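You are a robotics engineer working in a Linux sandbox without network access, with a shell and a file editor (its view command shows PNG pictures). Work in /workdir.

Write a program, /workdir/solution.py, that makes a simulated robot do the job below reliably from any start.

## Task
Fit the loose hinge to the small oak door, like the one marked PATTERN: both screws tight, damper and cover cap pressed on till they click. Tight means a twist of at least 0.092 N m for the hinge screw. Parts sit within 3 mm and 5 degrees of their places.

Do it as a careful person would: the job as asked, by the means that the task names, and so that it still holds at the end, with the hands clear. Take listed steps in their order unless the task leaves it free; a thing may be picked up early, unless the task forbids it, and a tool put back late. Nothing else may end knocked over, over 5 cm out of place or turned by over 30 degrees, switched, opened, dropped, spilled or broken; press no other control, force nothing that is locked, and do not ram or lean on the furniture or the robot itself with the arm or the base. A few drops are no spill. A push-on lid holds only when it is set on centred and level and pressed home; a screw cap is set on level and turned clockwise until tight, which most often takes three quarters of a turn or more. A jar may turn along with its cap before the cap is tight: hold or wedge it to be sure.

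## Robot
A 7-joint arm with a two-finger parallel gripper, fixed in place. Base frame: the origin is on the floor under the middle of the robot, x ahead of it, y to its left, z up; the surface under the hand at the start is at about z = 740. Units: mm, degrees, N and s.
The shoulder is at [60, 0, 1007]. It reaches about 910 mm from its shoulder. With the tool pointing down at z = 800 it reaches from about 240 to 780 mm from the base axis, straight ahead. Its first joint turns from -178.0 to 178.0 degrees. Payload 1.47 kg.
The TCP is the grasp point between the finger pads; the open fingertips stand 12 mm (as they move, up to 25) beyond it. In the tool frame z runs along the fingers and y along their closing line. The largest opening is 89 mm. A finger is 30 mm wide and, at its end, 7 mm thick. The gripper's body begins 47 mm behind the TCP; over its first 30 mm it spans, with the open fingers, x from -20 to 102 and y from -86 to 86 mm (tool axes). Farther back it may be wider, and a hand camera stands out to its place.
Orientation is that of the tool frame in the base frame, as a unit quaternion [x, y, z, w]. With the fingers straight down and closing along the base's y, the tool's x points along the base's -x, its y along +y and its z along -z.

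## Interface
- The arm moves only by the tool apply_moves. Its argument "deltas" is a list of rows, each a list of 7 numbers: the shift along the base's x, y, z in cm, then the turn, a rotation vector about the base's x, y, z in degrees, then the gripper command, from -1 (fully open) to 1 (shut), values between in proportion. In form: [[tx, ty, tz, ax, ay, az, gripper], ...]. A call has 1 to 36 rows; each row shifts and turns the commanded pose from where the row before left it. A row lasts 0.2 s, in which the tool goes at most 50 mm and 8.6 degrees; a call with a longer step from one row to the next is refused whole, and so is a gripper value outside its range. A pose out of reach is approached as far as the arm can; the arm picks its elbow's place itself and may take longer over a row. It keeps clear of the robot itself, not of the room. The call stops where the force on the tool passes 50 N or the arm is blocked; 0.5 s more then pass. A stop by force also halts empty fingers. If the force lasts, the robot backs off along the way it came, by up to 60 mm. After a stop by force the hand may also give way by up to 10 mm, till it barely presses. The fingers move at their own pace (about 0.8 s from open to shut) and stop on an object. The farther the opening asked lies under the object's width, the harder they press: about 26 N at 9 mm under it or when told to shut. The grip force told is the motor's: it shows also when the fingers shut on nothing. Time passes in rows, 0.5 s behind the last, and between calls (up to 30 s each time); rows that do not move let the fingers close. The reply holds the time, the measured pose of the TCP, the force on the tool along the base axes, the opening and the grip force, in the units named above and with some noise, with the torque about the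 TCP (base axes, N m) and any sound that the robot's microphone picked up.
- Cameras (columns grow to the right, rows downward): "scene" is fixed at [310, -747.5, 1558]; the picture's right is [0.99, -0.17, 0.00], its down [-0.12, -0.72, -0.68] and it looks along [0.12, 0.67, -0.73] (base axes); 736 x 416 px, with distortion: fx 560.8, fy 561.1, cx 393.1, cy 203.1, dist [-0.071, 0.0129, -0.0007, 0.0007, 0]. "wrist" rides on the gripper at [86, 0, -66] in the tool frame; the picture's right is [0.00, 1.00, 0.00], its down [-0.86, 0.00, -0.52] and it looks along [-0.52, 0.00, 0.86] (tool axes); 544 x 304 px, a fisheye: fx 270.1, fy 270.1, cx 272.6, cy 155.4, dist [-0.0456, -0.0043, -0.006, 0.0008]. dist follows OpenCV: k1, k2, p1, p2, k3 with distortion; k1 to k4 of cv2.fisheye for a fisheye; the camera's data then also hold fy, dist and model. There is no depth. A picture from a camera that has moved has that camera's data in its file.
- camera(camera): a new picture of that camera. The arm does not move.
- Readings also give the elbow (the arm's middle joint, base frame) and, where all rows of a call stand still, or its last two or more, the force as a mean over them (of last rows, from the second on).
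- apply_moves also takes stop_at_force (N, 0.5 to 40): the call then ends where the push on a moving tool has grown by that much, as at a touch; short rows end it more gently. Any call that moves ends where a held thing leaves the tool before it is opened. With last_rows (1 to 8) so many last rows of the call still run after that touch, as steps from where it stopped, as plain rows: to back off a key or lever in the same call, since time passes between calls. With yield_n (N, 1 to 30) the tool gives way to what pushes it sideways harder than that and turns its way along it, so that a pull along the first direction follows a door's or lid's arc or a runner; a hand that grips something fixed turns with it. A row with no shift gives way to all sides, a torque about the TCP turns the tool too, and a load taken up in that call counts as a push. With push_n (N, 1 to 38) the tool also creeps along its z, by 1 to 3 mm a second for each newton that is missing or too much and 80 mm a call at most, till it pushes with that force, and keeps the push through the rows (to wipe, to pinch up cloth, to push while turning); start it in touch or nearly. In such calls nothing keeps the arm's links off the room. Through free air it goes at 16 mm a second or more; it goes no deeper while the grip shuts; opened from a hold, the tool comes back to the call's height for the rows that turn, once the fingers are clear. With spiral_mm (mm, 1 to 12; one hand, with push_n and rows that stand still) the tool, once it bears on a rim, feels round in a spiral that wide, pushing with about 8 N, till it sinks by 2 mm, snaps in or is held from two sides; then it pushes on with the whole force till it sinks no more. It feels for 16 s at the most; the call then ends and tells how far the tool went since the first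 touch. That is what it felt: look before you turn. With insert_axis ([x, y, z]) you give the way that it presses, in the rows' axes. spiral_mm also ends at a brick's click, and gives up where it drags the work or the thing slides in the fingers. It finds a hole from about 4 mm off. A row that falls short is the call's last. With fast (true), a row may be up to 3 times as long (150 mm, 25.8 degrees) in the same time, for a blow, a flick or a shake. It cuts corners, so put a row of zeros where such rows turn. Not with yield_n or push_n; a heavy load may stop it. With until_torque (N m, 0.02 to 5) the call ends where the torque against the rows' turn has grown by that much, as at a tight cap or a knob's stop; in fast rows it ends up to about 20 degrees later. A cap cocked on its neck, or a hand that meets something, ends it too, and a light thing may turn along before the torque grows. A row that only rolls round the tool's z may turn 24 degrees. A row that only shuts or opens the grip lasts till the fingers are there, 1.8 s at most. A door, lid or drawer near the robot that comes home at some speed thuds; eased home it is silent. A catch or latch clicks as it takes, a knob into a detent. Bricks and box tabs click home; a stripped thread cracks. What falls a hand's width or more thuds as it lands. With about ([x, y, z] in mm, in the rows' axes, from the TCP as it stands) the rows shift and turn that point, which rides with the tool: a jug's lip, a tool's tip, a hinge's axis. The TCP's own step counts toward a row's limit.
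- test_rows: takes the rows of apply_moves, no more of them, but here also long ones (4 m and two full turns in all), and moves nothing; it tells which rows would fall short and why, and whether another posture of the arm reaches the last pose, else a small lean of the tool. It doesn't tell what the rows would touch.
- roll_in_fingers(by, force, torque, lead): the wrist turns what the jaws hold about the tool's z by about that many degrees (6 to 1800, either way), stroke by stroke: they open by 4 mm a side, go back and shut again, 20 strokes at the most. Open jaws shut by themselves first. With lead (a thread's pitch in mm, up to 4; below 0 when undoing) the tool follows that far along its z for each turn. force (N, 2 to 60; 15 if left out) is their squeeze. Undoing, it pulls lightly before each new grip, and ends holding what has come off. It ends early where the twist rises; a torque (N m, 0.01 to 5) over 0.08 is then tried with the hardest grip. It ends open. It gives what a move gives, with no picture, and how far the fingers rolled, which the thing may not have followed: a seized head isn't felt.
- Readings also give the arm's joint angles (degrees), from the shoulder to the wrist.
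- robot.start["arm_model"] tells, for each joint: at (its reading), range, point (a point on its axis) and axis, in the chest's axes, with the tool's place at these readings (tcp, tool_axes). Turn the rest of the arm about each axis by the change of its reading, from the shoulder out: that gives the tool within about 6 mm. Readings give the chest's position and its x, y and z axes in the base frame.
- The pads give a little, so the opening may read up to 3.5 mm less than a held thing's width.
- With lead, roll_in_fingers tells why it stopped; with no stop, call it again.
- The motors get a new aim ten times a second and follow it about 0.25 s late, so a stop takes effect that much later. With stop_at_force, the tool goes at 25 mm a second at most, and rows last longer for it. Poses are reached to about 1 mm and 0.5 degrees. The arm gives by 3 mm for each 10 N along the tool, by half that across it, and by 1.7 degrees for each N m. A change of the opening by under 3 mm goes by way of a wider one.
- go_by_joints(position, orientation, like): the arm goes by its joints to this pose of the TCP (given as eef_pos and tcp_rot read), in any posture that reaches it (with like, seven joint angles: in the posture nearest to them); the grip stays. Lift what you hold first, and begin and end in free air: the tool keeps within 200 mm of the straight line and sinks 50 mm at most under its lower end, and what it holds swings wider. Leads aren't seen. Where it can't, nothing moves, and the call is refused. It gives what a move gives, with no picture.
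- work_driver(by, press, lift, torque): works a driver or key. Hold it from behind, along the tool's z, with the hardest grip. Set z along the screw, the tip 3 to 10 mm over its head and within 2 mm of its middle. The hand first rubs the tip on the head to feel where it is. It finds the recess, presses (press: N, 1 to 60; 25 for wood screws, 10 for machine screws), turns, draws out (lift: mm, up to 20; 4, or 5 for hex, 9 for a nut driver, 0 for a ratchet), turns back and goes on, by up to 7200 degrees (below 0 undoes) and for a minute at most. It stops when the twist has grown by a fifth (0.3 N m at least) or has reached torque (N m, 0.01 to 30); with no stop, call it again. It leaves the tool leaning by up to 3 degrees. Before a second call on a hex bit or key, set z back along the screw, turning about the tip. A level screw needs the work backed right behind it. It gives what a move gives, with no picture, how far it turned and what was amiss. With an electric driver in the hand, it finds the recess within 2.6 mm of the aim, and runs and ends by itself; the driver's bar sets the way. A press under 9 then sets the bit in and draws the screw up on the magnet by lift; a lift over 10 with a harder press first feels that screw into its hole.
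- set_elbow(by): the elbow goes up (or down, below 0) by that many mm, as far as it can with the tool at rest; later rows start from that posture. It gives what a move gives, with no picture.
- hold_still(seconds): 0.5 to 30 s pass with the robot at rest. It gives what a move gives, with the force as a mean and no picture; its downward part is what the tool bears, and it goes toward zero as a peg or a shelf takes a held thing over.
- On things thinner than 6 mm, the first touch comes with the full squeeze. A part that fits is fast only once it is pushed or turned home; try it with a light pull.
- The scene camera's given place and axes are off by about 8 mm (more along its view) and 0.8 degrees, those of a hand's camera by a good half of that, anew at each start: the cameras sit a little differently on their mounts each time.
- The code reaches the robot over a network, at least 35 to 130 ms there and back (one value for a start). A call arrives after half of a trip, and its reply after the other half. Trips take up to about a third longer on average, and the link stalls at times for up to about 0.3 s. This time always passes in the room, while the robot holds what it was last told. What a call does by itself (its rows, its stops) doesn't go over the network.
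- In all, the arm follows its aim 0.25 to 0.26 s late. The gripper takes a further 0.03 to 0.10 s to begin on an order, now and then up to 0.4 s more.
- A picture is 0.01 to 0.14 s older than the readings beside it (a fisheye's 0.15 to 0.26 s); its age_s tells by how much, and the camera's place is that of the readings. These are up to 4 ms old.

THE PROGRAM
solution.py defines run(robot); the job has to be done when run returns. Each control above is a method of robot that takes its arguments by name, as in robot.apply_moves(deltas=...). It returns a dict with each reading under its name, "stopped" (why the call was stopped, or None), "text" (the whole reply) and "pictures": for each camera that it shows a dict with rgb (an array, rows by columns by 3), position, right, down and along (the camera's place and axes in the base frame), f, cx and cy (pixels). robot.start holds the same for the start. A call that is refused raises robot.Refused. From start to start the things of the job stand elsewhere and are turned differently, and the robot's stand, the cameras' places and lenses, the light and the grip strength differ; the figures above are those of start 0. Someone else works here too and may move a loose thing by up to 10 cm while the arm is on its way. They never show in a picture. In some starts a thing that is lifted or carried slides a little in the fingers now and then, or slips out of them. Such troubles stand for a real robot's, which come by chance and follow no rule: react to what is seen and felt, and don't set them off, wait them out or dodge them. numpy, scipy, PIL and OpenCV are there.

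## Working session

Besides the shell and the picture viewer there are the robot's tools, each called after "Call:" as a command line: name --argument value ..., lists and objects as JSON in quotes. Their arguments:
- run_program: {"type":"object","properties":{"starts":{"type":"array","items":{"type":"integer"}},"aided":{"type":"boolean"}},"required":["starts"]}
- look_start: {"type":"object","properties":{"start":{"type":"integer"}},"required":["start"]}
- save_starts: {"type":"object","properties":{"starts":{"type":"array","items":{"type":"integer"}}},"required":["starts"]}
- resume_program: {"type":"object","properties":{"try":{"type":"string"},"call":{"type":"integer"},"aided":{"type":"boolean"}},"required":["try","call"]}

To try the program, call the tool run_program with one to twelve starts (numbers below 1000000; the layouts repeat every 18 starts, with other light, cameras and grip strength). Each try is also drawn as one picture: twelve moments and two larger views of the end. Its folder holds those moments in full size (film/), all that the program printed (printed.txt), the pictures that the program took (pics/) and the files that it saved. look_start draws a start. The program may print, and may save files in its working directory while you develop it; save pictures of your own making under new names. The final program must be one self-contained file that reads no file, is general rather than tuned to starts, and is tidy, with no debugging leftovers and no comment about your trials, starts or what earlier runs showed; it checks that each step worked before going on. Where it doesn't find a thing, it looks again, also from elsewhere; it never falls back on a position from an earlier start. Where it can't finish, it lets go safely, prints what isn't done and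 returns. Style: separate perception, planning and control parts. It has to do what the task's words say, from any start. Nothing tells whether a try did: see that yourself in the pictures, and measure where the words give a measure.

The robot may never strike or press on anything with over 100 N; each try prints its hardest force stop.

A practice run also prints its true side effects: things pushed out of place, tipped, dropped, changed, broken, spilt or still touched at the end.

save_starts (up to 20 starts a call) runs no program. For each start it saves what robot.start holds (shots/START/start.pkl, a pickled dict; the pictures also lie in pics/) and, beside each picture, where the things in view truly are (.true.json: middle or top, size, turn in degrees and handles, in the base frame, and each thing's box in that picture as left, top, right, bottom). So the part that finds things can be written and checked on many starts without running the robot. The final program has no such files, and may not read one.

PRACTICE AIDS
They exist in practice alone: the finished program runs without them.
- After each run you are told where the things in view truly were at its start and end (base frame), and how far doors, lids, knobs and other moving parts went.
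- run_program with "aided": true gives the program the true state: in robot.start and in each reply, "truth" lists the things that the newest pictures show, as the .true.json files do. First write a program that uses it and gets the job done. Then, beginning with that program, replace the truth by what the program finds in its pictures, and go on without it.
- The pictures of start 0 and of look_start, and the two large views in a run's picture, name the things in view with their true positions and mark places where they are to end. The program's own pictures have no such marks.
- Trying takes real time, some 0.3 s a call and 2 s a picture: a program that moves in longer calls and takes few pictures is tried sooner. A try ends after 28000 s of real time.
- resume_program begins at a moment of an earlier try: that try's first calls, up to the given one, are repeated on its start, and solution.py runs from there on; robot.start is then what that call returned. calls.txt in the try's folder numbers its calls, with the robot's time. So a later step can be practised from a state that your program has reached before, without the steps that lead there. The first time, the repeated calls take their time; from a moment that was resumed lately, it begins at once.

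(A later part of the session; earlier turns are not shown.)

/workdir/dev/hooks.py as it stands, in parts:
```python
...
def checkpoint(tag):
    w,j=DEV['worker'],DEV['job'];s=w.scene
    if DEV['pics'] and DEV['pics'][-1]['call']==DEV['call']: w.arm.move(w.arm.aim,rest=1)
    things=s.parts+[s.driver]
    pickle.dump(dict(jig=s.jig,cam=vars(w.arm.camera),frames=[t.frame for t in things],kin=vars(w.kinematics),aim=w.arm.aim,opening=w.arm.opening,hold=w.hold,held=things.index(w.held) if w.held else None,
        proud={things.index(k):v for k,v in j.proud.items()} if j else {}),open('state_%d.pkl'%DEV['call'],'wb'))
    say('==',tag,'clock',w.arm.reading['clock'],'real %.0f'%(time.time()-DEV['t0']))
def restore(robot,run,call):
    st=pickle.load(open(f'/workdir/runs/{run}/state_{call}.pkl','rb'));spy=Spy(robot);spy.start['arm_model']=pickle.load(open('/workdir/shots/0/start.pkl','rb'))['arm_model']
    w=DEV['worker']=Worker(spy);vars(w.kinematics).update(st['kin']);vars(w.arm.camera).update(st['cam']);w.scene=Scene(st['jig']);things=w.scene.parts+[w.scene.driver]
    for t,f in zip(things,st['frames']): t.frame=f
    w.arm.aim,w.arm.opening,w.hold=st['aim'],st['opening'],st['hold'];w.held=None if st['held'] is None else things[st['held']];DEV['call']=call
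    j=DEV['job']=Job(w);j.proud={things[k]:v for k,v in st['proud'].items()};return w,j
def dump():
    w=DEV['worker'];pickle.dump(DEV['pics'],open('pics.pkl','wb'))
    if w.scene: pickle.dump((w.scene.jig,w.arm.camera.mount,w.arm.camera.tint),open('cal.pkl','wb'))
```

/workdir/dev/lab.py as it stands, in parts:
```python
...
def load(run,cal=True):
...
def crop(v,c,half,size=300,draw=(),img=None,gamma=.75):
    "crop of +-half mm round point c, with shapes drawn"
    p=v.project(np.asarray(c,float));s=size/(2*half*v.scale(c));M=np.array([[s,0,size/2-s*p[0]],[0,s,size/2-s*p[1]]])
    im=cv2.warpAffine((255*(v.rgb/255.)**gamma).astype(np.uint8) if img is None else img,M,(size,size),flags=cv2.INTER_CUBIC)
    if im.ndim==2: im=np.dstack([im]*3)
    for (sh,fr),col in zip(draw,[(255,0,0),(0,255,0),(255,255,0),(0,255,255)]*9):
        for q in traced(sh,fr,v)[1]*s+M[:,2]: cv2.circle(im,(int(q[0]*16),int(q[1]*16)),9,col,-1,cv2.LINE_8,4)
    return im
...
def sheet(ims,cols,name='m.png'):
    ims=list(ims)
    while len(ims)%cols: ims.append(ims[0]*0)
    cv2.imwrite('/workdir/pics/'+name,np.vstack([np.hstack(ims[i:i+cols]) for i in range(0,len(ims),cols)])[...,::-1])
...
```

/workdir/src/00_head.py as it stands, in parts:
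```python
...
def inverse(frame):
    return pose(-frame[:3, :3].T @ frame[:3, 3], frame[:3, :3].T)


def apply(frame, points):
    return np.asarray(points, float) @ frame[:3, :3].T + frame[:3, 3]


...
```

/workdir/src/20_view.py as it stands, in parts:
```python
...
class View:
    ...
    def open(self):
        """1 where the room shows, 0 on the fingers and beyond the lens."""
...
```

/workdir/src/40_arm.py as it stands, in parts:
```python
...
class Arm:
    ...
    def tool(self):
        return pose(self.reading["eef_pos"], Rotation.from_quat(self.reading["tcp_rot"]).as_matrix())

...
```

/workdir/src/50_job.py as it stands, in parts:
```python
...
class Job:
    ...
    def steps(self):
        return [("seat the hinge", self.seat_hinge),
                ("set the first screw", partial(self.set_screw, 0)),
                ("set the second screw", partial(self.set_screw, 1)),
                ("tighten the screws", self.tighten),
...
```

```bash
cd /workdir && cat src/50_job.py dev/hooks.py dev/all.py dev/main.py dev/ed.py dev/lab.py
```

```text
LEAD, THREAD, RECESS = 2.0, 10, 3   # the screw's advance in a turn, its way in, and the depth of its cross
HEAD = 2                            # from the middle of the screw's head to its top
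TIGHT = 0.25                        # N m, with a good margin over what the hinge screw needs


def helix(frame, turns, hold, push=0.0, floor=-np.inf):
    """Tool poses that turn a screw in from its frame, pressing on by push mm but sinking no lower than floor."""
    return [frame @ shift(z=max(floor, LEAD * (angle - turns[0]) / 360 - push)) @ turn(z=angle) @ hold for angle in turns]


class Job:
    """The steps of fitting the hinge. Each checks its own result and may be run again after a Trouble."""

    def __init__(self, worker):
        self.worker, self.arm, self.scene = worker, worker.arm, worker.scene
        self.holes = [self.scene.jig @ place for place in SCREW_PLACES]
        self.proud = {}

    def fits_at(self, thing, frame):
        """A test of whether a hold lets the hand put the thing in that frame and open there."""
        planner = self.worker.planner(thing)
        return lambda hold: planner.free([frame @ hold, shift(z=HOVER) @ frame @ hold], thing.width + 10).all()

    def seat_hinge(self):
        worker, hinge, place = self.worker, self.scene.hinge, self.scene.jig @ HINGE_PLACE
        worker.fetch(hinge, self.fits_at(hinge, place))
        worker.bring(shift(z=HOVER) @ place)
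        worker.insert(place, 15, 8, 2)
        worker.release()
        worker.locate(hinge)
        if distance(hinge.frame, place) > 2.5 or angle_between(hinge.frame[:3, 0], place[:3, 0]) > 2.5:
            raise Trouble("the hinge does not sit square in its hole")

    def start_screw(self, screw, hole):
        worker, planner, mouth = self.worker, self.worker.planner(screw), shift(z=THREAD) @ hole
        worker.fetch(screw, lambda hold: len(planner.stroke(mouth, hold, 18)) > 5)
        turns = planner.stroke(mouth, worker.hold, 18)
        worker.bring(shift(z=14) @ mouth @ turn(z=turns[0]))
        worker.insert(mouth @ turn(z=turns[0]), 6, 3, 1.5)
        self.arm.move(*helix(mouth, turns, worker.hold, push=1.5))
        worker.release(8, 14)
        self.proud[screw] = THREAD - LEAD * np.ptp(turns) / 360

    def finger_stroke(self, screw, hole):
        """The most upright hold, just clear of the flange, with which the fingers can turn the screw, and its turns."""
        planner = self.worker.planner(screw)
        holds = [shift(z=-1.3) @ pinch(0, pitch) for pitch in range(0, 31, 5)]
        strokes = [planner.stroke(hole, hold, 15) for hold in holds]
        best = np.argmax([len(turns) * 0.85 ** index for index, turns in enumerate(strokes)])
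        if len(strokes[best]) < 3:
            raise Trouble("the fingers cannot turn the screw there")
        return holds[best], strokes[best]

    def run_down(self, screw, hole):
        """Turn the started screw in with the fingers, as deep as they get it."""
        arm, (hold, turns) = self.arm, self.finger_stroke(screw, hole)
        upright = hold[2, 2] < -0.9999
        swing, least = (20, -0.5) if upright else (8.4, 2.5)
        turns = turns[::2] if upright else turns
        ready = hole @ turn(z=turns[0]) @ hold
        self.worker.travel(shift(z=THREAD + 8) @ ready)
        for _ in range(5):
            proud = self.proud[screw]
            while proud > max(least, self.proud[screw] - 5):
                height = max(0, proud - (2.7 if upright else 5))
                arm.grip(15)
                arm.move(shift(z=height) @ ready)
                arm.grip(0)
                arm.move(*helix(shift(z=height) @ hole, turns, hold, 1, -height), swing=swing)
                arm.grip(15)
                arm.move(*[shift(z=height + 2) @ hole @ turn(z=angle) @ hold for angle in turns[::-1]], swing=swing)
                proud -= LEAD * np.ptp(turns) / 360
            arm.move(shift(z=THREAD + 8) @ ready)
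            arm.grip(3)
            arm.touch(THREAD + 8)
            tips = inverse(hole) @ arm.tool @ shift(z=fingertip(0))
            self.proud[screw] = tips[:3, 3] @ tips[:3, 2] / tips[2, 2] - HEAD
            print("proud", self.proud[screw], "expected", proud)
            arm.move(shift(z=THREAD + 8) @ ready)
            screw.frame = shift(z=self.proud[screw]) @ hole
            if self.proud[screw] < least + 1.7:
                return
        raise Trouble("the screw does not go down")

    def set_screw(self, index):
        screw, hole = self.scene.screws[index], self.holes[index]
        if screw not in self.proud:
            self.start_screw(screw, hole)
        self.run_down(screw, hole)

    def drive(self, screw, hole):
        """Turn the screw with the held screwdriver until the twist says that it is tight."""
        worker, arm, bottom = self.worker, self.arm, shift(z=HEAD - RECESS) @ hole
        turns = worker.planner().stroke(bottom, worker.hold, 27)
        turns = turns[max(0, len(turns) // 2 - 6):][:13]
        worker.bring(shift(z=14) @ bottom @ turn(z=turns[0]))
        for offset in SEARCH:
            for _ in range(30):
                axis = bottom @ pose(offset)
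                height = worker.lower(axis @ turn(z=turns[0]), self.proud[screw] + RECESS + 3, 4)
                print("driver height", height, self.proud[screw])
                tight = not arm.move(*helix(shift(z=height) @ axis, turns, worker.hold, 3), swing=2.5, until_torque=TIGHT)
                height = (arm.tool - axis @ worker.hold)[2, 3]
                print("after", height, tight, arm.reading["torque"])
                if tight or not -0.7 < height < self.proud[screw] + RECESS / 2:
                    break
                self.proud[screw] = height
            if tight:
                arm.lift(14)
                return
        raise Trouble("the screwdriver does not find the screw's cross")

    def tighten(self):
        worker, driver, planner = self.worker, self.scene.driver, self.worker.planner(self.scene.driver)
        grip = worker.choose(driver, GRIPS[DRIVER], lambda hold: all(len(planner.stroke(hole, hold, 27)) > 13 for hole in self.holes))
        worker.pick(driver, grip)
        for screw, hole in zip(self.scene.screws, self.holes):
            self.drive(screw, hole)
        stand = self.scene.jig @ DRIVER_PLACE
        worker.bring(shift(z=66) @ stand)
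        worker.insert(stand, 60, 5, 5)
        worker.release(18, 66)

    def clip_on(self, clip, place):
        worker, hinge = self.worker, self.scene.hinge
        if clip is self.scene.damper:
            worker.locate(hinge)
        place = hinge.frame @ place
        worker.fetch(clip, self.fits_at(clip, place))
        worker.bring(shift(z=HOVER) @ place)
        for offset in SEARCH:
            height = worker.lower(place @ pose(offset), 11, 20)
            print("clip height", height, self.arm.clicked)
            if self.arm.clicked:
                break
        worker.release()

    def steps(self):
        return [("seat the hinge", self.seat_hinge),
                ("set the first screw", partial(self.set_screw, 0)),
                ("set the second screw", partial(self.set_screw, 1)),
                ("tighten the screws", self.tighten),
                ("press the damper on", partial(self.clip_on, self.scene.damper, DAMPER_PLACE)),
                ("press the cover cap on", partial(self.clip_on, self.scene.cap, CAP_PLACE))]
# development hooks, exec'd after the sources
import pickle,time,os,traceback
np.set_printoptions(precision=2,suppress=True,linewidth=200)
DEV=dict(call=0,pics=[],truth={},worker=None,job=None,log=None,t0=time.time(),last=None,verbose=False)
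def show(T): return np.r_[T[:3,3],Rotation.from_matrix(T[:3,:3]).as_euler('ZYX',degrees=True)].round(1)
def inj(T): return show(inverse(DEV['worker'].scene.jig)@T)
def say(*a):
    print('[%d]'%DEV['call'],*a)
    if DEV['log']: print('####',*a,file=DEV['log'],flush=True)
class Spy:
    def __init__(s,robot): s._r=robot;DEV['log']=open('log.txt','w');s.start=dict(robot.start);s.Refused=robot.Refused
    def __getattr__(s,name):
        def call(**k):
            try: r=getattr(s._r,name)(**k)
            except s.Refused as e: say('REFUSED',name,e);raise
            DEV['call']+=1;w=DEV['worker']
            if name=='camera':
                p=dict(r['pictures'][k['camera']]);p['truth']=r.get('truth');p['read']=DEV['last'];p['call']=DEV['call']
                p['tag']=[f.name for f in traceback.extract_stack()[-7:-2]]
                if w and w.held: p['held']=w.held.shape.name;p['hold']=w.hold
                if w and w.scene: p['frames']=[t.frame for t in w.scene.parts+[w.scene.driver]]
                DEV['pics'].append(p)
            elif 'eef_pos' in r:
                DEV['last']={a:b for a,b in r.items() if a not in('pictures','truth')}
                T=pose(r['eef_pos'],Rotation.from_quat(r['tcp_rot']).as_matrix());T=inverse(w.scene.jig)@T if w and w.scene else T
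                d=np.array(k.get('deltas',[[0]*7]));ex=[l[:110] for l in r['text'].split('\n') if l.startswith(('heard','stopped','out of'))]
                txt=' '.join(map(str,(DEV['call'],r['clock'],name[:5],len(d),(d[:,:6].sum(0)*[10,10,10,1,1,1]).round(1).tolist(),{a:b for a,b in k.items() if a not in('deltas','position','orientation','like')} or '','->',T[:3,3].round(1).tolist(),'hd %.0f'%heading_of(T),'F',r['wrist_force'],'Mz',r['torque'][2],'gap',r['finger_gap'],'q',np.round(r['joint angles']).astype(int).tolist(),[e.replace("the force on the tool changed by as much as was asked; the commanded pose now lies on the","force") for e in ex] or '')))
                print(txt,file=DEV['log'],flush=True)
                if DEV['verbose']: print(txt)
            return r
        return call
def true(name,near=None):
    key={'hinge':'loose','screw':'hinge screw','screwdriver':'driver'}.get(name,name)
    for p in DEV['pics'][::-1][:3]:
        ts=[t for t in p['truth'] or [] if key in t['name']]
        if ts:
            t=min(ts,key=lambda t:norm(t['centre']-near)) if near is not None else ts[0];J=DEV['worker'].scene.jig
            return 'true %s yaw %.0f tilt %s'%(apply(inverse(J),t['centre']).round(1),wrap(t['yaw']-show(J)[3]),t['tilt'])
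    return ''
def after(cls,name,fn):
    old=getattr(cls,name) if isinstance(cls,type) else cls[name]
    def new(*a,**k):
        r=old(*a,**k);fn(r,*a,**k);return r
    setattr(cls,name,new) if isinstance(cls,type) else cls.__setitem__(name,new)
def mid(shape,fr): return apply(inverse(DEV['worker'].scene.jig)@fr,shape.middle).round(1)
after(Scene,'examine',lambda r,s,t,v,p:say('examine',t.shape.name,'at',apply(inverse(s.jig),p).round(),'%.2f'%r[0],*(() if r[1] is None else (inj(r[1]),'mid',mid(t.shape,r[1]))),true(t.shape.name,p)))
after(Scene,'shows',lambda r,s,t,v:say('shows',t.shape.name,r,'%.2f'%edge_scores(t.shape,level_shifts(1,.5)@t.frame,[v],.3).max()))
after(Worker,'choose',lambda g,w,t,*a,**k:say('grip',t.shape.name,g and (show(g.hold@turn(x=180)),g.spare,g.cost)))
after(Worker,'lower',lambda h,w,fr,*a,**k:say('lower',w.held.shape.name,'%.1f'%h,(inverse(fr)@w.arm.tool@inverse(w.hold))[:2,3],w.arm.reading.get('heard','')))
after(globals(),'fit_hold',lambda r,sh,h,v,*a:say('hold',sh.name,'change',show(h@inverse(r)),'mid',mid(sh,v.tool@inverse(r)),true(sh.name,v.tool[:3,3])))
def checkpoint(tag):
    w,j=DEV['worker'],DEV['job'];s=w.scene
    if DEV['pics'] and DEV['pics'][-1]['call']==DEV['call']: w.arm.move(w.arm.aim,rest=1)
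    things=s.parts+[s.driver]
    pickle.dump(dict(jig=s.jig,cam=vars(w.arm.camera),frames=[t.frame for t in things],kin=vars(w.kinematics),aim=w.arm.aim,opening=w.arm.opening,hold=w.hold,held=things.index(w.held) if w.held else None,
        proud={things.index(k):v for k,v in j.proud.items()} if j else {}),open('state_%d.pkl'%DEV['call'],'wb'))
    say('==',tag,'clock',w.arm.reading['clock'],'real %.0f'%(time.time()-DEV['t0']))
def restore(robot,run,call):
    st=pickle.load(open(f'/workdir/runs/{run}/state_{call}.pkl','rb'));spy=Spy(robot);spy.start['arm_model']=pickle.load(open('/workdir/shots/0/start.pkl','rb'))['arm_model']
    w=DEV['worker']=Worker(spy);vars(w.kinematics).update(st['kin']);vars(w.arm.camera).update(st['cam']);w.scene=Scene(st['jig']);things=w.scene.parts+[w.scene.driver]
    for t,f in zip(things,st['frames']): t.frame=f
    w.arm.aim,w.arm.opening,w.hold=st['aim'],st['opening'],st['hold'];w.held=None if st['held'] is None else things[st['held']];DEV['call']=call
    j=DEV['job']=Job(w);j.proud={things[k]:v for k,v in st['proud'].items()};return w,j
def dump():
    w=DEV['worker'];pickle.dump(DEV['pics'],open('pics.pkl','wb'))
    if w.scene: pickle.dump((w.scene.jig,w.arm.camera.mount,w.arm.camera.tint),open('cal.pkl','wb'))
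import glob
for _f in sorted(glob.glob('/workdir/src/[0-9]*.py'))+['/workdir/dev/hooks.py']: exec(compile(open(_f).read(),_f,'exec'))
exec(open('/workdir/dev/all.py').read())
def run(robot):
    w=DEV['worker']=Worker(Spy(robot))
    try:
        w.get_bearings();j=DEV['job']=Job(w)
        for name,step in j.steps():
            checkpoint(name);step()
    except Exception: traceback.print_exc(file=__import__('sys').stdout,limit=-3)
    checkpoint('end');dump()
def sub(f,a,b):
    import glob
    f=glob.glob(f'/workdir/src/{f}_*.py')[0] if f.isdigit() else f
    s=open(f).read();assert s.count(a)==1,(f,s.count(a),a);open(f,'w').write(s.replace(a,b))
def between(f,a,b,new):
    "replace from the start of a up to the start of b (None: end of file)"
    import glob
    f=glob.glob(f'/workdir/src/{f}_*.py')[0] if f.isdigit() else f
    s=open(f).read();assert s.count(a)==1,(f,s.count(a),a);i=s.index(a);j=len(s) if b is None else s.index(b,i+1)
    open(f,'w').write(s[:i]+new+s[j:])
import glob,pickle,time,sys,os
for f in sorted(glob.glob('/workdir/src/[0-8]*.py')): exec(compile(open(f).read(),f,'exec'))
np.set_printoptions(precision=2,suppress=True,linewidth=200)
RUN={int(d.split('start')[1]):d for d in sorted(glob.glob('/workdir/runs/01[789]_*'))}
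def load(run,cal=True):
    run=RUN.get(run,run);V=[];jig=None;mount=CAMERA_MOUNT
    tint=None
    if cal: jig,mount,*tint=pickle.load(open(run+'/cal.pkl','rb'))
    cam=Camera();cam.mount=mount
    for p in pickle.load(open(run+'/pics.pkl','rb')):
        if p['model']!='fisheye': continue
        v=View(p,cam,p['read']['eef_pos'],p['read']['finger_gap']);v.tag=p.get('tag');v.truth=p.get('truth');v.p=p;V.append(v)
    if tint: cam.tint=tint[0]
    elif cal and len(V)>10: cam.tint=table_tint(V,jig)
    return V,jig
def crop(v,c,half,size=300,draw=(),img=None,gamma=.75):
    "crop of +-half mm round point c, with shapes drawn"
    p=v.project(np.asarray(c,float));s=size/(2*half*v.scale(c));M=np.array([[s,0,size/2-s*p[0]],[0,s,size/2-s*p[1]]])
    im=cv2.warpAffine((255*(v.rgb/255.)**gamma).astype(np.uint8) if img is None else img,M,(size,size),flags=cv2.INTER_CUBIC)
    if im.ndim==2: im=np.dstack([im]*3)
    for (sh,fr),col in zip(draw,[(255,0,0),(0,255,0),(255,255,0),(0,255,255)]*9):
        for q in traced(sh,fr,v)[1]*s+M[:,2]: cv2.circle(im,(int(q[0]*16),int(q[1]*16)),9,col,-1,cv2.LINE_8,4)
    return im
def label(im,t): cv2.putText(im,str(t),(2,12),0,.42,(255,255,0),1);return im
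def sheet(ims,cols,name='m.png'):
    ims=list(ims)
    while len(ims)%cols: ims.append(ims[0]*0)
    cv2.imwrite('/workdir/pics/'+name,np.vstack([np.hstack(ims[i:i+cols]) for i in range(0,len(ims),cols)])[...,::-1])
def show(T): return np.r_[T[:3,3],Rotation.from_matrix(T[:3,:3]).as_euler('ZYX',degrees=True)]
def groups(V):
    "close-up triples with the truth of their thing"
    V=[v for v in V if v.tag not in('survey','hole','driver')];out=[]
    for v in V:
        ts=[t for t in v.truth if t['name']==v.tag]
        if not ts: continue
        t=min(ts,key=lambda t:norm(v.project(t['centre'])-v.centre))
        if norm(v.project(t['centre'])-v.centre)>60: continue
        if out and out[-1][0]['centre']==t['centre']: out[-1][1].append(v)
        else: out.append((t,[v]))
    return [o for o in out if len(o[1])>1]
def refine_shape(shape,cases,free,reach=1.5,prior=2.,mount=False):
    "cases: (frame, views). Returns the shape's parameter changes with their sigmas."
    nb,nr,nd=len(shape.boxes),len(shape.rings),len(shape.rods);n=6*nb+4*nr+7*nd;H=np.eye(n)/prior**2;g=np.zeros(n)
    for frame,views in cases:
        A=[];Bm=[];E=[];Wt=[]
        for v in views:
            P,N,off,w=match_edges(shape,frame,v,reach)
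            if not len(P): continue
            f=lambda Q,fr=frame:(v.project(apply(fr,Q))*N).sum(1)
            e=f(P)-off;d=np.stack([(f(P+.01*a)-f(P))/.01 for a in np.eye(3)],1);J=np.zeros((len(P),n));used=np.zeros(len(P),bool)
            for k,r in enumerate(shape.rings):
                on=(abs(norm(P-r[:3])-r[3])<1e-6)&(abs(P[:,2]-r[2])<1e-6);o=6*nb+4*k;used|=on
                J[on,o:o+3]=d[on];J[on,o+3]=(d*unit(P-r[:3])).sum(1)[on]
            for k,b in enumerate(shape.boxes):
                b=np.reshape(b,(3,2));on=abs(P[:,:,None]-b)<1e-6;ok=(on.any(2).sum(1)==2)&((P>b[:,0]-1e-6)&(P<b[:,1]+1e-6)).all(1)&~used;used|=ok
                J[ok,6*k:6*k+6]=(on*d[:,:,None]).reshape(-1,6)[ok]
            for k,(a,b,r) in enumerate(shape.rods):
                a=np.array(a,float);u=b-a;t=(P-a)@u/(u@u);q=P-a-t[:,None]*u;on=(abs(norm(q)-r)<1e-6)&(t>-1e-6)&(t<1+1e-6)&~used;o=6*nb+4*nr+7*k;used|=on
                J[on,o:o+7]=np.c_[d*(1-t[:,None]),d*t[:,None],(d*unit(q)).sum(1)][on]
            K=[(f(P,nudge(frame,.01*np.eye(6)[k],pose(apply(frame,shape.middle))))-f(P))/.01 for k in free]
            if mount: K+=[(f(P,v.frame@inverse(nudge(v.frame,.01*s))@frame)-f(P))/.01 for s in np.eye(6)]
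            A.append(J);Bm.append(np.stack(K,1));E.append(e);Wt.append(w/(1+(e/(.7*reach))**2)/2)
        A,Bm,E,Wt=map(np.concatenate,(A,Bm,E,Wt));s=np.sqrt(Wt)[:,None];A=A*s;Bm=Bm*s;E=E*s[:,0]
        A=A-Bm@np.linalg.lstsq(Bm,A,rcond=None)[0];H+=A.T@A;g+=A.T@E
    x=-np.linalg.solve(H,g);sg=np.sqrt(1/np.diag(H));R=lambda a:tuple(np.round(a,1).tolist())
    new=Shape(shape.name,tuple(R(b+x[6*k:6*k+6]) for k,b in enumerate(shape.boxes)),tuple(R(r+x[6*nb+4*k:][:4]) for k,r in enumerate(shape.rings)),
      tuple((R(a+y[:3]),R(b+y[3:6]),round(float(r+y[6]),1)) for k,(a,b,r) in enumerate(shape.rods) for y in [x[6*nb+4*nr+7*k:]]),spacing=shape.spacing)
    for k,b in enumerate(new.boxes): print(shape.boxes[k],b,sg[6*k:6*k+6])
    print(new.rings,new.rods)
    return new
def truths(V,key):
    out={}
    for v in V:
        for t in v.truth:
            if key in t['name']: out[tuple(t['centre'])]=t
    return list(out.values())
```

```bash
cd /workdir && ls runs/022_start0 runs/022_start0/film | head -60; sed -n '/^111 /,$p' runs/022_start0/log.txt | cut -c1-330
```

```text
runs/022_start0:
cal.pkl
calls.txt
film
film.png
log.txt
pics
pics.pkl
printed.txt
solution.py
state_111.pkl
state_129.pkl
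state_45.pkl

runs/022_start0/film:
00_0s.png
01_7s.png
02_27s.png
03_38s.png
04_61s.png
05_73s.png
06_91s.png
07_102s.png
08_120s.png
09_135s.png
10_160s.png
11_174s.png
111 151.2 apply 1 [0.0, 0.0, 0.0, 0.0, 0.0, 0.0]  -> [-68.7, 21.8, 120.3] hd -33 F [-0.5, 0.4, -0.6] Mz 0.02 gap 88.8 q [-32, 14, -1, 133, 1, 2, -1] 
#### == set the first screw clock 151.2 real 135
112 153.5 go_by 1 [0, 0, 0, 0, 0, 0]  -> [-182.8, -28.5, 127.8] hd -122 F [0.3, -1.2, -0.6] Mz -0.04 gap 88.8 q [-46, 11, -1, 122, 9, 43, 69] 
113 154.3 apply 1 [0.0, 0.0, 0.0, 0.0, 0.0, 0.0]  -> [-182.5, -28.4, 127.7] hd -122 F [-0.2, 0.2, 0.7] Mz -0.02 gap 88.8 q [-46, 11, -1, 122, 9, 43, 69] 
115 156.6 go_by 1 [0, 0, 0, 0, 0, 0]  -> [-123.9, -27.5, 128.0] hd -40 F [1.0, 0.9, -0.2] Mz -0.03 gap 88.8 q [-40, 24, 0, 100, 0, 60, 0] 
116 157.4 apply 1 [0.0, 0.0, 0.0, 0.0, 0.0, 0.0]  -> [-123.9, -27.2, 128.2] hd -40 F [-0.6, -0.5, -0.6] Mz -0.03 gap 88.8 q [-40, 24, 0, 100, 0, 60, 0] 
118 159.7 go_by 1 [0, 0, 0, 0, 0, 0]  -> [-183.3, 22.7, 127.3] hd -40 F [-0.1, -0.3, -0.7] Mz 0.03 gap 88.8 q [-40, -2, 0, 152, -3, -2, 3] 
119 160.5 apply 1 [0.0, 0.0, 0.0, 0.0, 0.0, 0.0]  -> [-182.8, 22.7, 127.2] hd -40 F [0.5, 0.4, -1.2] Mz -0.01 gap 88.8 q [-40, -1, 0, 152, -3, -2, 3] 
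#### examine screw at [-153.   -3.    8.] 2.12 [-152.5   -2.6   15.     3.     0.     0. ] mid [-152.5   -2.6    8.3] true [-152.1   -1.4    8.1] yaw 121 tilt 0
#### grip screw (array([  0.,   0.,  21., -45.,   0.,  -0.]), 12, 0)
121 162.8 apply 1 [0.0, 0.0, 0.0, 0.0, 0.0, 0.0]  -> [-182.8, 22.7, 127.2] hd -40 F [0.2, -0.1, 0.0] Mz 0.03 gap 21.3 q [-40, -1, 0, 152, -3, -2, 3] 
122 164.5 go_by 1 [0, 0, 0, 0, 0, 0]  -> [-152.3, -2.9, 68.5] hd -42 F [0.7, 0.2, -0.1] Mz 0.0 gap 21.3 q [-39, 21, -1, 118, 0, 41, 2] 
123 165.3 apply 1 [0.0, 0.0, 0.0, 0.0, 0.0, 0.0]  -> [-152.4, -2.6, 68.5] hd -42 F [-0.7, -0.1, 0.7] Mz -0.02 gap 21.3 q [-39, 21, -1, 118, 0, 41, 2] 
#### shows screw True 0.53
125 167.7 apply 8 [0.0, 0.0, -32.0, 0.0, 0.0, 0.0] {'stop_at_force': 6} -> [-152.2, -1.6, 35.9] hd -42 F [-0.7, 0.8, -0.7] Mz 0.0 gap 21.3 q [-39, 24, -1, 119, 1, 36, 2] 
126 168.8 apply 1 [0.0, 0.0, 0.0, 0.0, 0.0, 0.0]  -> [-152.2, -1.7, 36.1] hd -42 F [0.3, -0.6, 0.2] Mz 0.01 gap 8.9 q [-39, 24, -1, 119, 1, 36, 2] 
127 170.3 apply 4 [0.0, 0.0, 32.0, 0.0, 0.0, 0.0]  -> [-152.7, -2.5, 67.7] hd -42 F [0.3, -0.4, 0.5] Mz 0.0 gap 8.9 q [-39, 21, -1, 118, 1, 41, 1] 
128 171.5 apply 2 [0.0, 0.0, 50.0, 0.0, 0.0, 0.0]  -> [-153.1, -2.4, 118.7] hd -42 F [-0.4, -0.6, 0.0] Mz -0.03 gap 8.9 q [-39, 15, -1, 117, 1, 48, 1] 
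129 174.0 go_by 1 [0, 0, 0, 0, 0, 0]  -> [-21.9, 15.1, 119.5] hd 54 F [-0.1, 0.9, -0.5] Mz 0.03 gap 0.0 q [-29, 32, -2, 90, 1, 58, -85] ['stopped: the held thing left the tool; the commanded pose is now the measured one']
#### == end clock 174.0 real 160
```

View /workdir/start0/pics/000_scene.png

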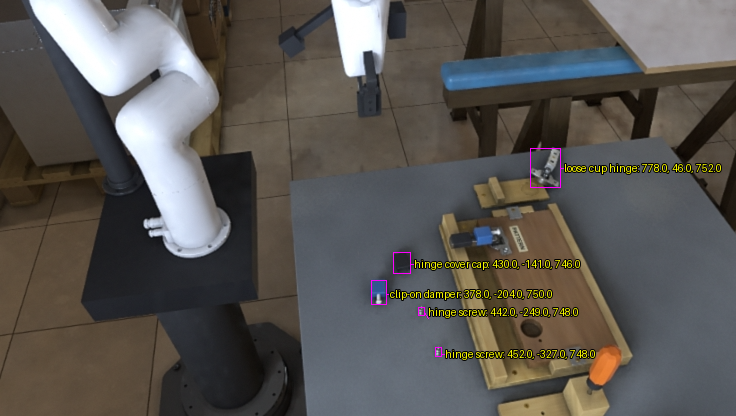

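View /workdir/runs/022_start0/film.png

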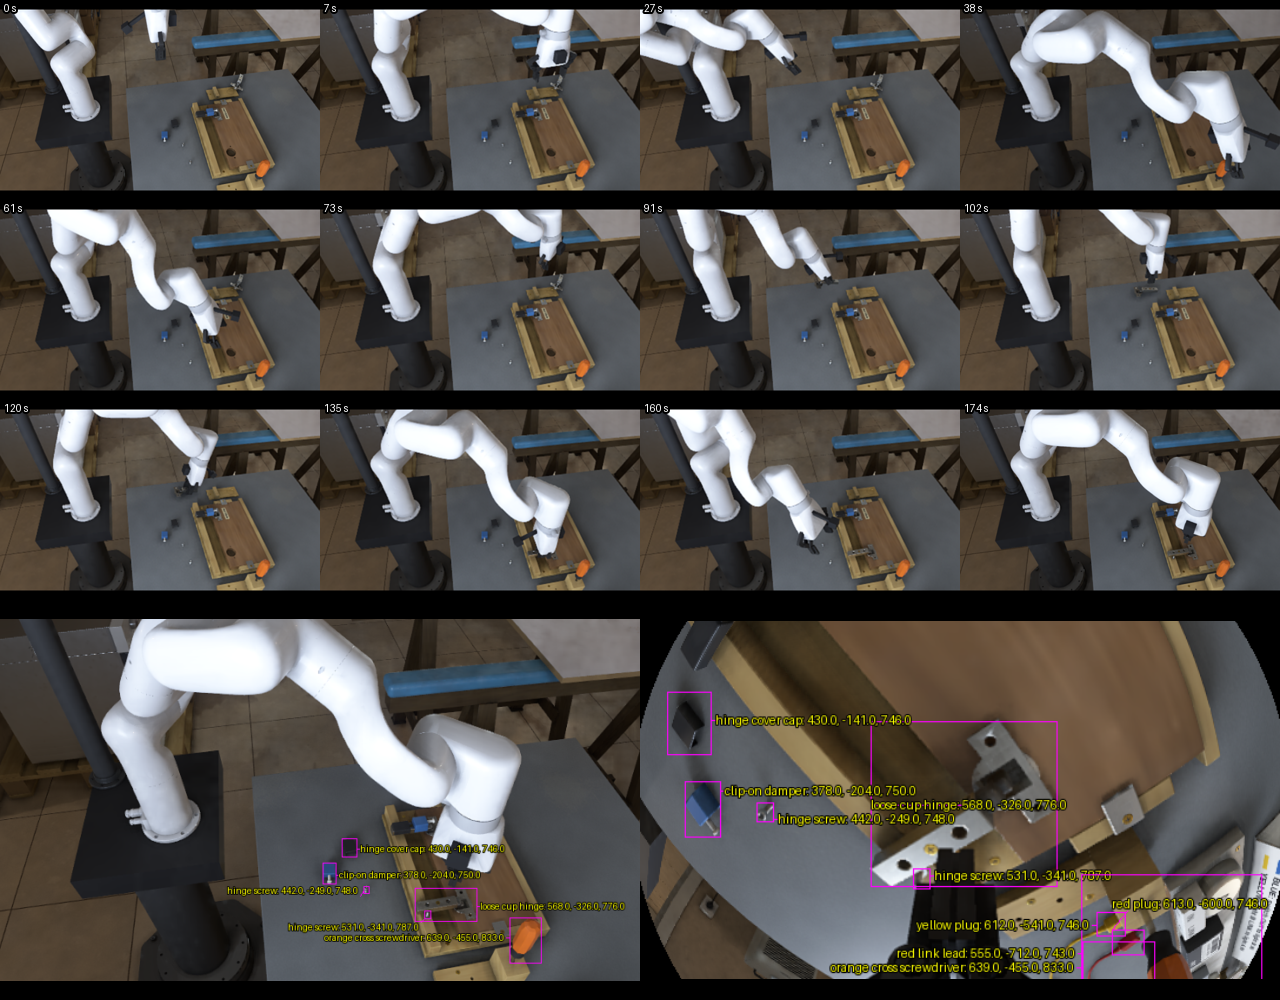

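```bash
cd /workdir && cat runs/022_start0/printed.txt | cut -c1-250; nproc; free -g
```

```text
[45] == seat the hinge clock 60.7 real 50
[54] examine hinge at [173. 370.  12.] 1.66 [ 152.7  340.7   15.9 -123.   -13.4  -14.4] mid [173.2 370.1  12.2] true [173.8 371.7  12.1] yaw 144 tilt 20
[54] grip hinge None
[54] grip hinge (array([-35.4,  -0. ,  34.6, 180. , -42. ,   0. ]), 16, 42.0)
[58] shows hinge True 1.32
[66] hold hinge change [-0. -0.  0.  0.  0.  0.] mid [-91.9 357.1  35.9] true [-90.2 356.6  37.1] yaw 93 tilt 14
[68] lower hinge -1.0 [0.23 0.33] 
[81] examine hinge at [-91. 355.  10.] 1.89 [-126.2  352.1   15.1 -176.6  -14.6    0.2] mid [-90.6 354.2  10.8] true [-89.2 354.6  11.1] yaw 93 tilt 14
[81] grip hinge (array([-42.,   0.,  31., 180.,   0.,   0.]), 16, 0.0)
[86] shows hinge True 0.97
[94] hold hinge change [ 0.  0. -0.  0.  0.  0.] mid [-36.5   1.3  68.1] true [-37.1   1.6  68.1] yaw -90 tilt 0
[96] lower hinge -0.3 [0.29 0.28] 
[110] examine hinge at [-35.   0.  36.] 1.93 [ 0.  -0.3 31.7  0.4 -0.1  0. ] mid [-35.6  -0.5  36.5] true [-36.1  -0.4  36.1] yaw -90 tilt 0
[111] == set the first screw clock 151.2 real 135
[120] examine screw at [-153.   -3.    8.] 2.12 [-152.5   -2.6   15.     3.     0.     0. ] mid [-152.5   -2.6    8.3] true [-152.1   -1.4    8.1] yaw 121 tilt 0
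[120] grip screw (array([  0.,   0.,  21., -45.,   0.,  -0.]), 12, 0)
[124] shows screw True 0.53
Traceback (most recent call last):
  File "/workdir/src/41_worker.py", line 22, in travel
    self.arm.swing(swing, posture)
    ~~~~~~~~~~~~~~^^^^^^^^^^^^^^^^
  File "/workdir/src/40_arm.py", line 65, in swing
    self._take(self.robot.go_by_joints(position=path[-1][:3, 3].tolist(), like=posture.tolist(),
    ~~~~~~~~~~^^^^^^^^^^^^^^^^^^^^^^^^^^^^^^^^^^^^^^^^^^^^^^^^^^^^^^^^^^^^^^^^^^^^^^^^^^^^^^^^^^
  File "/workdir/src/40_arm.py", line 43, in _take
    raise Dropped("it slipped out of the fingers")
<run_path>.Dropped: it slipped out of the fingers
[129] == end clock 174.0 real 160
2
               total        used        free      shared  buff/cache   available
Mem:               3           0           3           0           0           3
Swap:              0           0           0
```

```bash
cd /workdir && cat > dev/mk.sh <<'EOF'
#!/bin/bash
# mk.sh RUN CALL FIRST [LAST] [extra code]
cat > /workdir/solution.py <<EOT
exec(open('/workdir/dev/all.py').read())
def run(robot):
    w,j=restore(robot,'$1',$2)
    $5
    try:
        for name,step in j.steps()[$3:$4]:
            checkpoint(name);step()
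    except Exception: traceback.print_exc(file=__import__('sys').stdout,limit=-3)
    checkpoint('end');dump()
EOT
EOF
chmod +x dev/mk.sh; dev/mk.sh 022_start0 111 1 3 "Arm.swing=(lambda old:lambda s,p,q:s.move(*p[::3],p[-1]) if w.held else old(s,p,q))(Arm.swing)"; cat solution.py
```

```text
exec(open('/workdir/dev/all.py').read())
def run(robot):
    w,j=restore(robot,'022_start0',111)
    Arm.swing=(lambda old:lambda s,p,q:s.move(*p[::3],p[-1]) if w.held else old(s,p,q))(Arm.swing)
    try:
        for name,step in j.steps()[1:3]:
            checkpoint(name);step()
    except Exception: traceback.print_exc(file=__import__('sys').stdout,limit=-3)
    checkpoint('end');dump()
```

Call:
resume_program --try "022_start0" --call 111 --aided true

```text
start 0: the program ran to its end; ended at 602 s after 335 calls; force stops 0; side effects: none; picture: runs/023_start0/film.png
truly, at the start (base frame, mm): loose cup hinge middle [778.0, 46.0, 752.0], turned 144.0 degrees; hinge screw middle [442.0, -249.0, 748.0], turned -101.0 degrees; hinge screw middle [452.0, -327.0, 748.0], turned 121.0 degrees; clip-on damper middle [378.0, -204.0, 750.0], turned 170.0 degrees; hinge cover cap middle [430.0, -141.0, 746.0], turned 5.0 degrees
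truly, at the end (base frame, mm): loose cup hinge middle [568.0, -324.0, 776.0], turned -91.0 degrees; hinge screw middle [610.0, -349.0, 768.0], turned -160.0 degrees; hinge screw middle [611.0, -301.0, 769.0], turned 143.0 degrees; clip-on damper middle [378.0, -204.0, 750.0], turned 170.0 degrees; hinge cover cap middle [430.0, -141.0, 746.0], turned 5.0 degrees; orange cross screwdriver middle [639.0, -455.0, 833.0], turned 0.0 degrees; red plug middle [613.0, -600.0, 746.0], turned -135.0 degrees; red link lead middle [555.0, -712.0, 743.0]
[111] == set the first screw clock 151.2 real 120
[120] examine screw at [-153.   -3.    8.] 1.97 [-152.4   -2.5   15.     6.     0.     0. ] mid [-152.4   -2.5    8.3] true [-152.1   -1.4    8.1] yaw 121 tilt 0
[120] grip screw (array([  0.,   0.,  21., -45.,   0.,  -0.]), 12, 0)
[124] shows screw True 0.56
[132] hold screw change [ 0.  0. -0.  0.  0.  0.] mid [ 6.1 23.1 50.6] true [ 5.9 23.7 76.1] yaw -113 tilt 0
[134] lower screw -3.7 [-0.56 -0.16] 
proud 5.456746818142628 expected 4.5
proud 0.054699668450430394 expected 0.4567468181426282
[250] == set the second screw clock 350.2 real 304
[261] examine screw at [-164.   75.    8.] 2.02 [-163.    75.2   15.     0.     0.     0. ] mid [-163.    75.2    8.3] true [-162.1   76.6    8.1] yaw -101 tilt 0
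[261] grip screw (array([  0.,   0.,  21., -30.,   0.,  -0.]), 12, 0)
[265] shows screw True 0.62
[273] hold screw change [-0.  0.  0.  0.  0.  0.] mid [  5.3 -23.1  52.3] true [  4.9 -23.3  53.1] yaw -67 tilt 0
[275] lower screw -0.2 [0.61 0.52] 
proud 4.4559689423824125 expected 4.333333333333334
proud -0.14314404250122714 expected -0.5440310576175877
[446] == end clock 601.9 real 470
```

```bash
cd /workdir && sed -n '/^125 /,/^150 /p' runs/023_start0/log.txt | cut -c1-260; python3 -c "
exec(open('dev/lab.py').read())
V,jig=load('runs/023_start0')
H=[v for v in V if 'held' in v.p]
sheet([crop(v,apply(v.tool,(0,0,15)),45,500,[(SCREW,v.tool@inverse(v.p['hold']))]) for v in H],2)
"
```

```text
125 168.0 apply 8 [0.0, 0.0, -32.0, 0.0, 0.0, 0.0] {'stop_at_force': 6} -> [-152.8, -2.4, 35.7] hd -39 F [-0.9, -0.4, -0.2] Mz 0.01 gap 21.4 q [-40, 24, 0, 119, 0, 36, -1] 
126 169.2 apply 1 [0.0, 0.0, 0.0, 0.0, 0.0, 0.0]  -> [-152.1, -2.4, 36.1] hd -39 F [0.3, 0.0, 0.0] Mz -0.04 gap 8.8 q [-40, 24, 0, 119, 0, 36, -2] 
127 170.6 apply 4 [0.0, 0.0, 32.0, 0.0, 0.0, 0.0]  -> [-152.5, -2.4, 67.1] hd -39 F [0.1, -0.7, 0.3] Mz 0.01 gap 8.8 q [-40, 21, 0, 119, 1, 41, -2] 
128 171.7 apply 2 [0.0, 0.0, 50.0, 0.0, 0.0, 0.0]  -> [-153.5, -2.6, 118.0] hd -39 F [0.0, 0.3, 0.7] Mz 0.03 gap 8.8 q [-40, 15, -1, 117, 1, 48, -2] 
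129 177.3 apply 25 [158.4, 26.6, 0.0, 0.0, -0.0, 122.8]  -> [6.9, 24.7, 117.8] hd 84 F [0.2, -0.3, -1.3] Mz -0.01 gap 8.4 q [-43, 38, 19, 83, -14, 61, -105] 
130 178.1 apply 1 [0.0, 0.0, -37.9, 0.0, -0.0, -0.0]  -> [7.0, 23.7, 80.4] hd 84 F [-0.2, 0.6, 0.5] Mz -0.03 gap 8.4 q [-43, 41, 18, 85, -14, 56, -104] 
131 178.9 apply 1 [0.0, 0.0, 0.0, 0.0, 0.0, 0.0]  -> [6.2, 23.4, 78.4] hd 84 F [0.1, 0.6, -0.5] Mz 0.02 gap 8.4 q [-43, 41, 18, 85, -14, 56, -104] 
#### hold screw change [ 0.  0. -0.  0.  0.  0.] mid [ 6.1 23.1 50.6] true [ 5.9 23.7 76.1] yaw -113 tilt 0
133 179.8 apply 1 [0.0, 0.0, -8.0, 0.0, 0.0, 0.0]  -> [6.6, 23.5, 71.3] hd 84 F [-0.1, 0.5, 0.4] Mz -0.01 gap 8.4 q [-42, 42, 18, 85, -15, 55, -104] 
134 182.4 apply 10 [0.0, 0.0, -10.0, 0.0, 0.0, 0.0] {'stop_at_force': 3} -> [6.5, 23.9, 62.4] hd 84 F [0.4, 0.1, 0.1] Mz 0.04 gap 8.4 q [-42, 43, 18, 86, -15, 54, -104] 
#### lower screw -3.7 [-0.56 -0.16] 
135 185.7 apply 13 [0.2, -0.2, 2.0, 0.0, -0.0, -90.0]  -> [6.7, 24.3, 65.5] hd -6 F [-0.6, 0.9, 0.1] Mz 0.03 gap 8.4 q [-30, 41, 2, 86, -2, 53, -21] 
136 186.7 apply 1 [0.0, 0.0, 0.0, 0.0, 0.0, 0.0]  -> [6.8, 24.2, 65.0] hd -6 F [-0.4, -0.7, 0.6] Mz -0.01 gap 16.6 q [-30, 41, 2, 86, -2, 53, -22] 
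137 187.5 apply 1 [0.0, 0.0, 14.0, 0.0, 0.0, 0.0]  -> [6.1, 24.4, 77.8] hd -6 F [-0.4, -0.5, 0.2] Mz 0.0 gap 16.6 q [-30, 40, 2, 86, -2, 55, -22] 
138 188.7 apply 1 [0.0, 0.0, 23.6, 0.0, 0.0, 0.0]  -> [6.1, 24.4, 101.6] hd -6 F [0.9, 0.3, -0.3] Mz -0.02 gap 16.6 q [-30, 38, 2, 85, -1, 57, -22] 
139 191.2 go_by 1 [0, 0, 0, 0, 0, 0]  -> [6.4, 24.1, 102.1] hd 84 F [0.5, -0.1, 0.6] Mz -0.01 gap 16.6 q [-30, 38, 2, 85, -1, 58, -112] 
140 192.2 apply 1 [0.0, 0.0, -25.0, 0.0, 0.0, 0.0]  -> [6.7, 23.8, 76.3] hd 84 F [0.1, -1.1, -0.7] Mz 0.0 gap 16.6 q [-30, 40, 2, 86, -1, 55, -112] 
141 193.5 apply 1 [0.0, 0.0, 0.0, 0.0, 0.0, 0.0]  -> [6.7, 23.8, 76.3] hd 84 F [-0.6, -0.6, -0.8] Mz 0.0 gap 15.2 q [-30, 40, 2, 86, -1, 55, -112] 
142 194.4 apply 1 [0.0, 0.0, -11.2, 0.0, 0.0, 0.0]  -> [6.9, 24.8, 65.4] hd 84 F [0.3, -0.4, 0.6] Mz 0.0 gap 15.2 q [-30, 41, 2, 86, -1, 53, -112] 
143 195.6 apply 1 [0.0, 0.0, 0.0, 0.0, 0.0, 0.0]  -> [6.5, 24.8, 65.2] hd 84 F [-1.2, 0.7, -0.5] Mz 0.04 gap 9.0 q [-30, 41, 2, 86, -1, 53, -112] 
144 197.6 apply 7 [0.0, 0.0, -1.5, 0.0, 0.0, -90.0]  -> [6.3, 24.6, 64.7] hd -6 F [-0.7, 2.4, 2.3] Mz -0.07 gap 9.0 q [-16, 42, -16, 86, 14, 54, -30] 
145 198.6 apply 1 [0.0, 0.0, 0.0, 0.0, 0.0, 0.0]  -> [6.3, 23.7, 63.6] hd -6 F [0.4, -0.2, -0.6] Mz -0.01 gap 14.8 q [-16, 42, -16, 86, 14, 54, -31] 
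146 200.6 apply 7 [0.0, 0.0, 3.5, 0.0, 0.0, 90.0]  -> [6.1, 24.8, 67.6] hd 84 F [0.6, 0.7, -0.1] Mz 0.0 gap 14.8 q [-30, 40, 1, 86, -1, 53, -112] 
147 201.4 apply 1 [0.0, 0.0, -2.5, 0.0, 0.0, -0.0]  -> [6.0, 24.2, 64.8] hd 84 F [-0.5, 0.0, -0.5] Mz -0.02 gap 14.8 q [-30, 41, 1, 86, -1, 53, -112] 
148 202.6 apply 1 [0.0, 0.0, 0.0, 0.0, 0.0, 0.0]  -> [6.2, 24.2, 64.9] hd 84 F [0.1, -0.1, -0.2] Mz 0.03 gap 8.6 q [-30, 41, 1, 86, -1, 53, -112] 
149 204.6 apply 7 [0.0, 0.0, -1.5, 0.0, 0.0, -90.0]  -> [5.6, 24.7, 64.1] hd -6 F [-2.0, 1.8, 3.9] Mz 0.02 gap 8.6 q [-16, 42, -16, 86, 14, 54, -30] 
150 206.1 apply 1 [0.0, 0.0, 0.0, 0.0, 0.0, 0.0]  -> [5.5, 24.7, 64.0] hd -7 F [-0.4, 0.0, 0.6] Mz 0.01 gap 14.6 q [-16, 42, -17, 86, 14, 54, -30] 
```

View /workdir/pics/m.png

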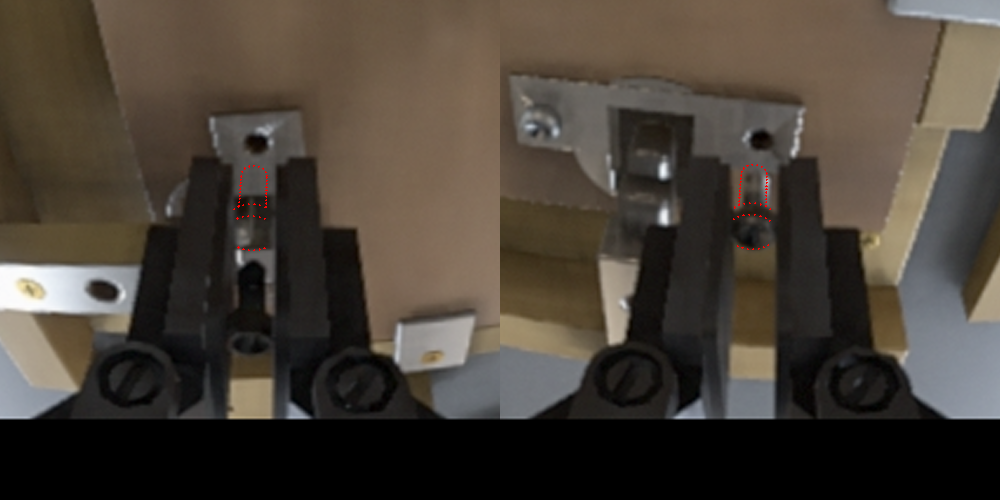

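```bash
cd /workdir && tail -2 runs/023_start0/calls.txt | cut -c1-200; dev/mk.sh 023_start0 446 3 6
```

```text
445 600.9 s apply_moves
446 601.9 s apply_moves
```

Call:
resume_program --try "023_start0" --call 446 --aided true

```text
start 0: the program ran to its end; ended at 1147 s after 166 calls; force stops 1, the hardest at 50 N; side effects: hinge driver is still touched; picture: runs/024_start0/film.png
truly, at the start (base frame, mm): loose cup hinge middle [778.0, 46.0, 752.0], turned 144.0 degrees; hinge screw middle [442.0, -249.0, 748.0], turned -101.0 degrees; hinge screw middle [452.0, -327.0, 748.0], turned 121.0 degrees; clip-on damper middle [378.0, -204.0, 750.0], turned 170.0 degrees; hinge cover cap middle [430.0, -141.0, 746.0], turned 5.0 degrees
truly, at the end (base frame, mm): loose cup hinge middle [568.0, -324.0, 776.0], turned -92.0 degrees; hinge screw middle [435.0, -241.0, 743.0], turned -133.0 degrees; hinge screw middle [611.0, -301.0, 768.0], turned 143.0 degrees; clip-on damper middle [378.0, -204.0, 750.0], turned 170.0 degrees; hinge cover cap middle [430.0, -141.0, 746.0], turned 5.0 degrees; orange cross screwdriver middle [608.0, -335.0, 876.0], turned -55.0 degrees; yellow plug middle [612.0, -541.0, 746.0], turned -176.0 degrees; red plug middle [613.0, -600.0, 746.0], turned -135.0 degrees; red link lead middle [555.0, -712.0, 743.0]
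.0]
[556] lower screwdriver 10.7 [3.57 7.83] 
driver height 10.699923745464503 1.8999237454644344
after 22.299923745464525 False [-0.02, -0.01, 0.03]
[561] lower screwdriver 11.1 [2.14 8.92] 
driver height 11.09992374546448 1.8999237454644344
after 23.399923745464434 False [-0.03, -0.02, -0.01]
[566] lower screwdriver 11.8 [3.31 9.62] 
driver height 11.799923745464525 1.8999237454644344
after 25.899923745464434 False [-0.01, -0.05, -0.02]
[570] lower screwdriver 12.8 [3.64 8.85] 
driver height 12.799923745464525 1.8999237454644344
after 27.09992374546448 False [-0.02, 0.01, -0.02]
[574] lower screwdriver 14.6 [ 4.33 10.01] 
driver height 14.59992374546448 1.8999237454644344
after 30.399923745464434 False [0.01, 0.01, 0.01]
[578] lower screwdriver 15.5 [3.39 9.72] 
driver height 15.499923745464457 1.8999237454644344
after 32.59992374546448 False [-0.01, 0.02, -0.02]
[582] lower screwdriver 17.6 [4.09 9.79] 
driver height 17.59992374546448 1.8999237454644344
after 35.09992374546448 False [0.02, 0.0, 0.0]
[586] lower screwdriver 17.7 [ 5.68 10.78] 
driver height 17.699923745464503 1.8999237454644344
after 36.399923745464434 False [0.0, -0.01, 0.01]
[590] lower screwdriver 19.1 [ 4.97 10.23] 
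driver height 19.09992374546448 1.8999237454644344
after 38.1999237454645 False [0.03, 0.03, -0.01]
[594] lower screwdriver 19.1 [ 5.21 10.73] 
driver height 19.09992374546448 1.8999237454644344
after 38.59992374546448 False [0.03, -0.02, -0.02]
[598] lower screwdriver 19.3 [ 5.01 11.94] 
driver height 19.299923745464525 1.8999237454644344
after 40.09992374546448 False [-0.01, -0.03, -0.01]
[602] lower screwdriver 20.6 [ 5.57 12.05] 
driver height 20.59992374546448 1.8999237454644344
after 42.1999237454645 False [0.0, -0.01, -0.03]
[606] lower screwdriver 22.2 [ 5.17 11.34] 
driver height 22.199923745464503 1.8999237454644344
after 46.399923745464434 False [0.0, -0.02, -0.02]
[610] lower screwdriver 26.9 [ 5.24 12.09] 
driver height 26.899923745464434 1.8999237454644344
after 42.799923745464525 False [0.0, 0.03, 0.04]
Traceback (most recent call last):
  File "solution.py", line 7, in run
    checkpoint(name);step()
                     ~~~~^^
  File "/workdir/src/50_job.py", line 118, in tighten
    self.drive(screw, hole)
    ~~~~~~~~~~^^^^^^^^^^^^^
  File "/workdir/src/50_job.py", line 111, in drive
    raise Trouble("the screwdriver does not find the screw's cross")
<run_path>.Trouble: the screwdriver does not find the screw's cross
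[612] == end clock 1147.2 real 591
```

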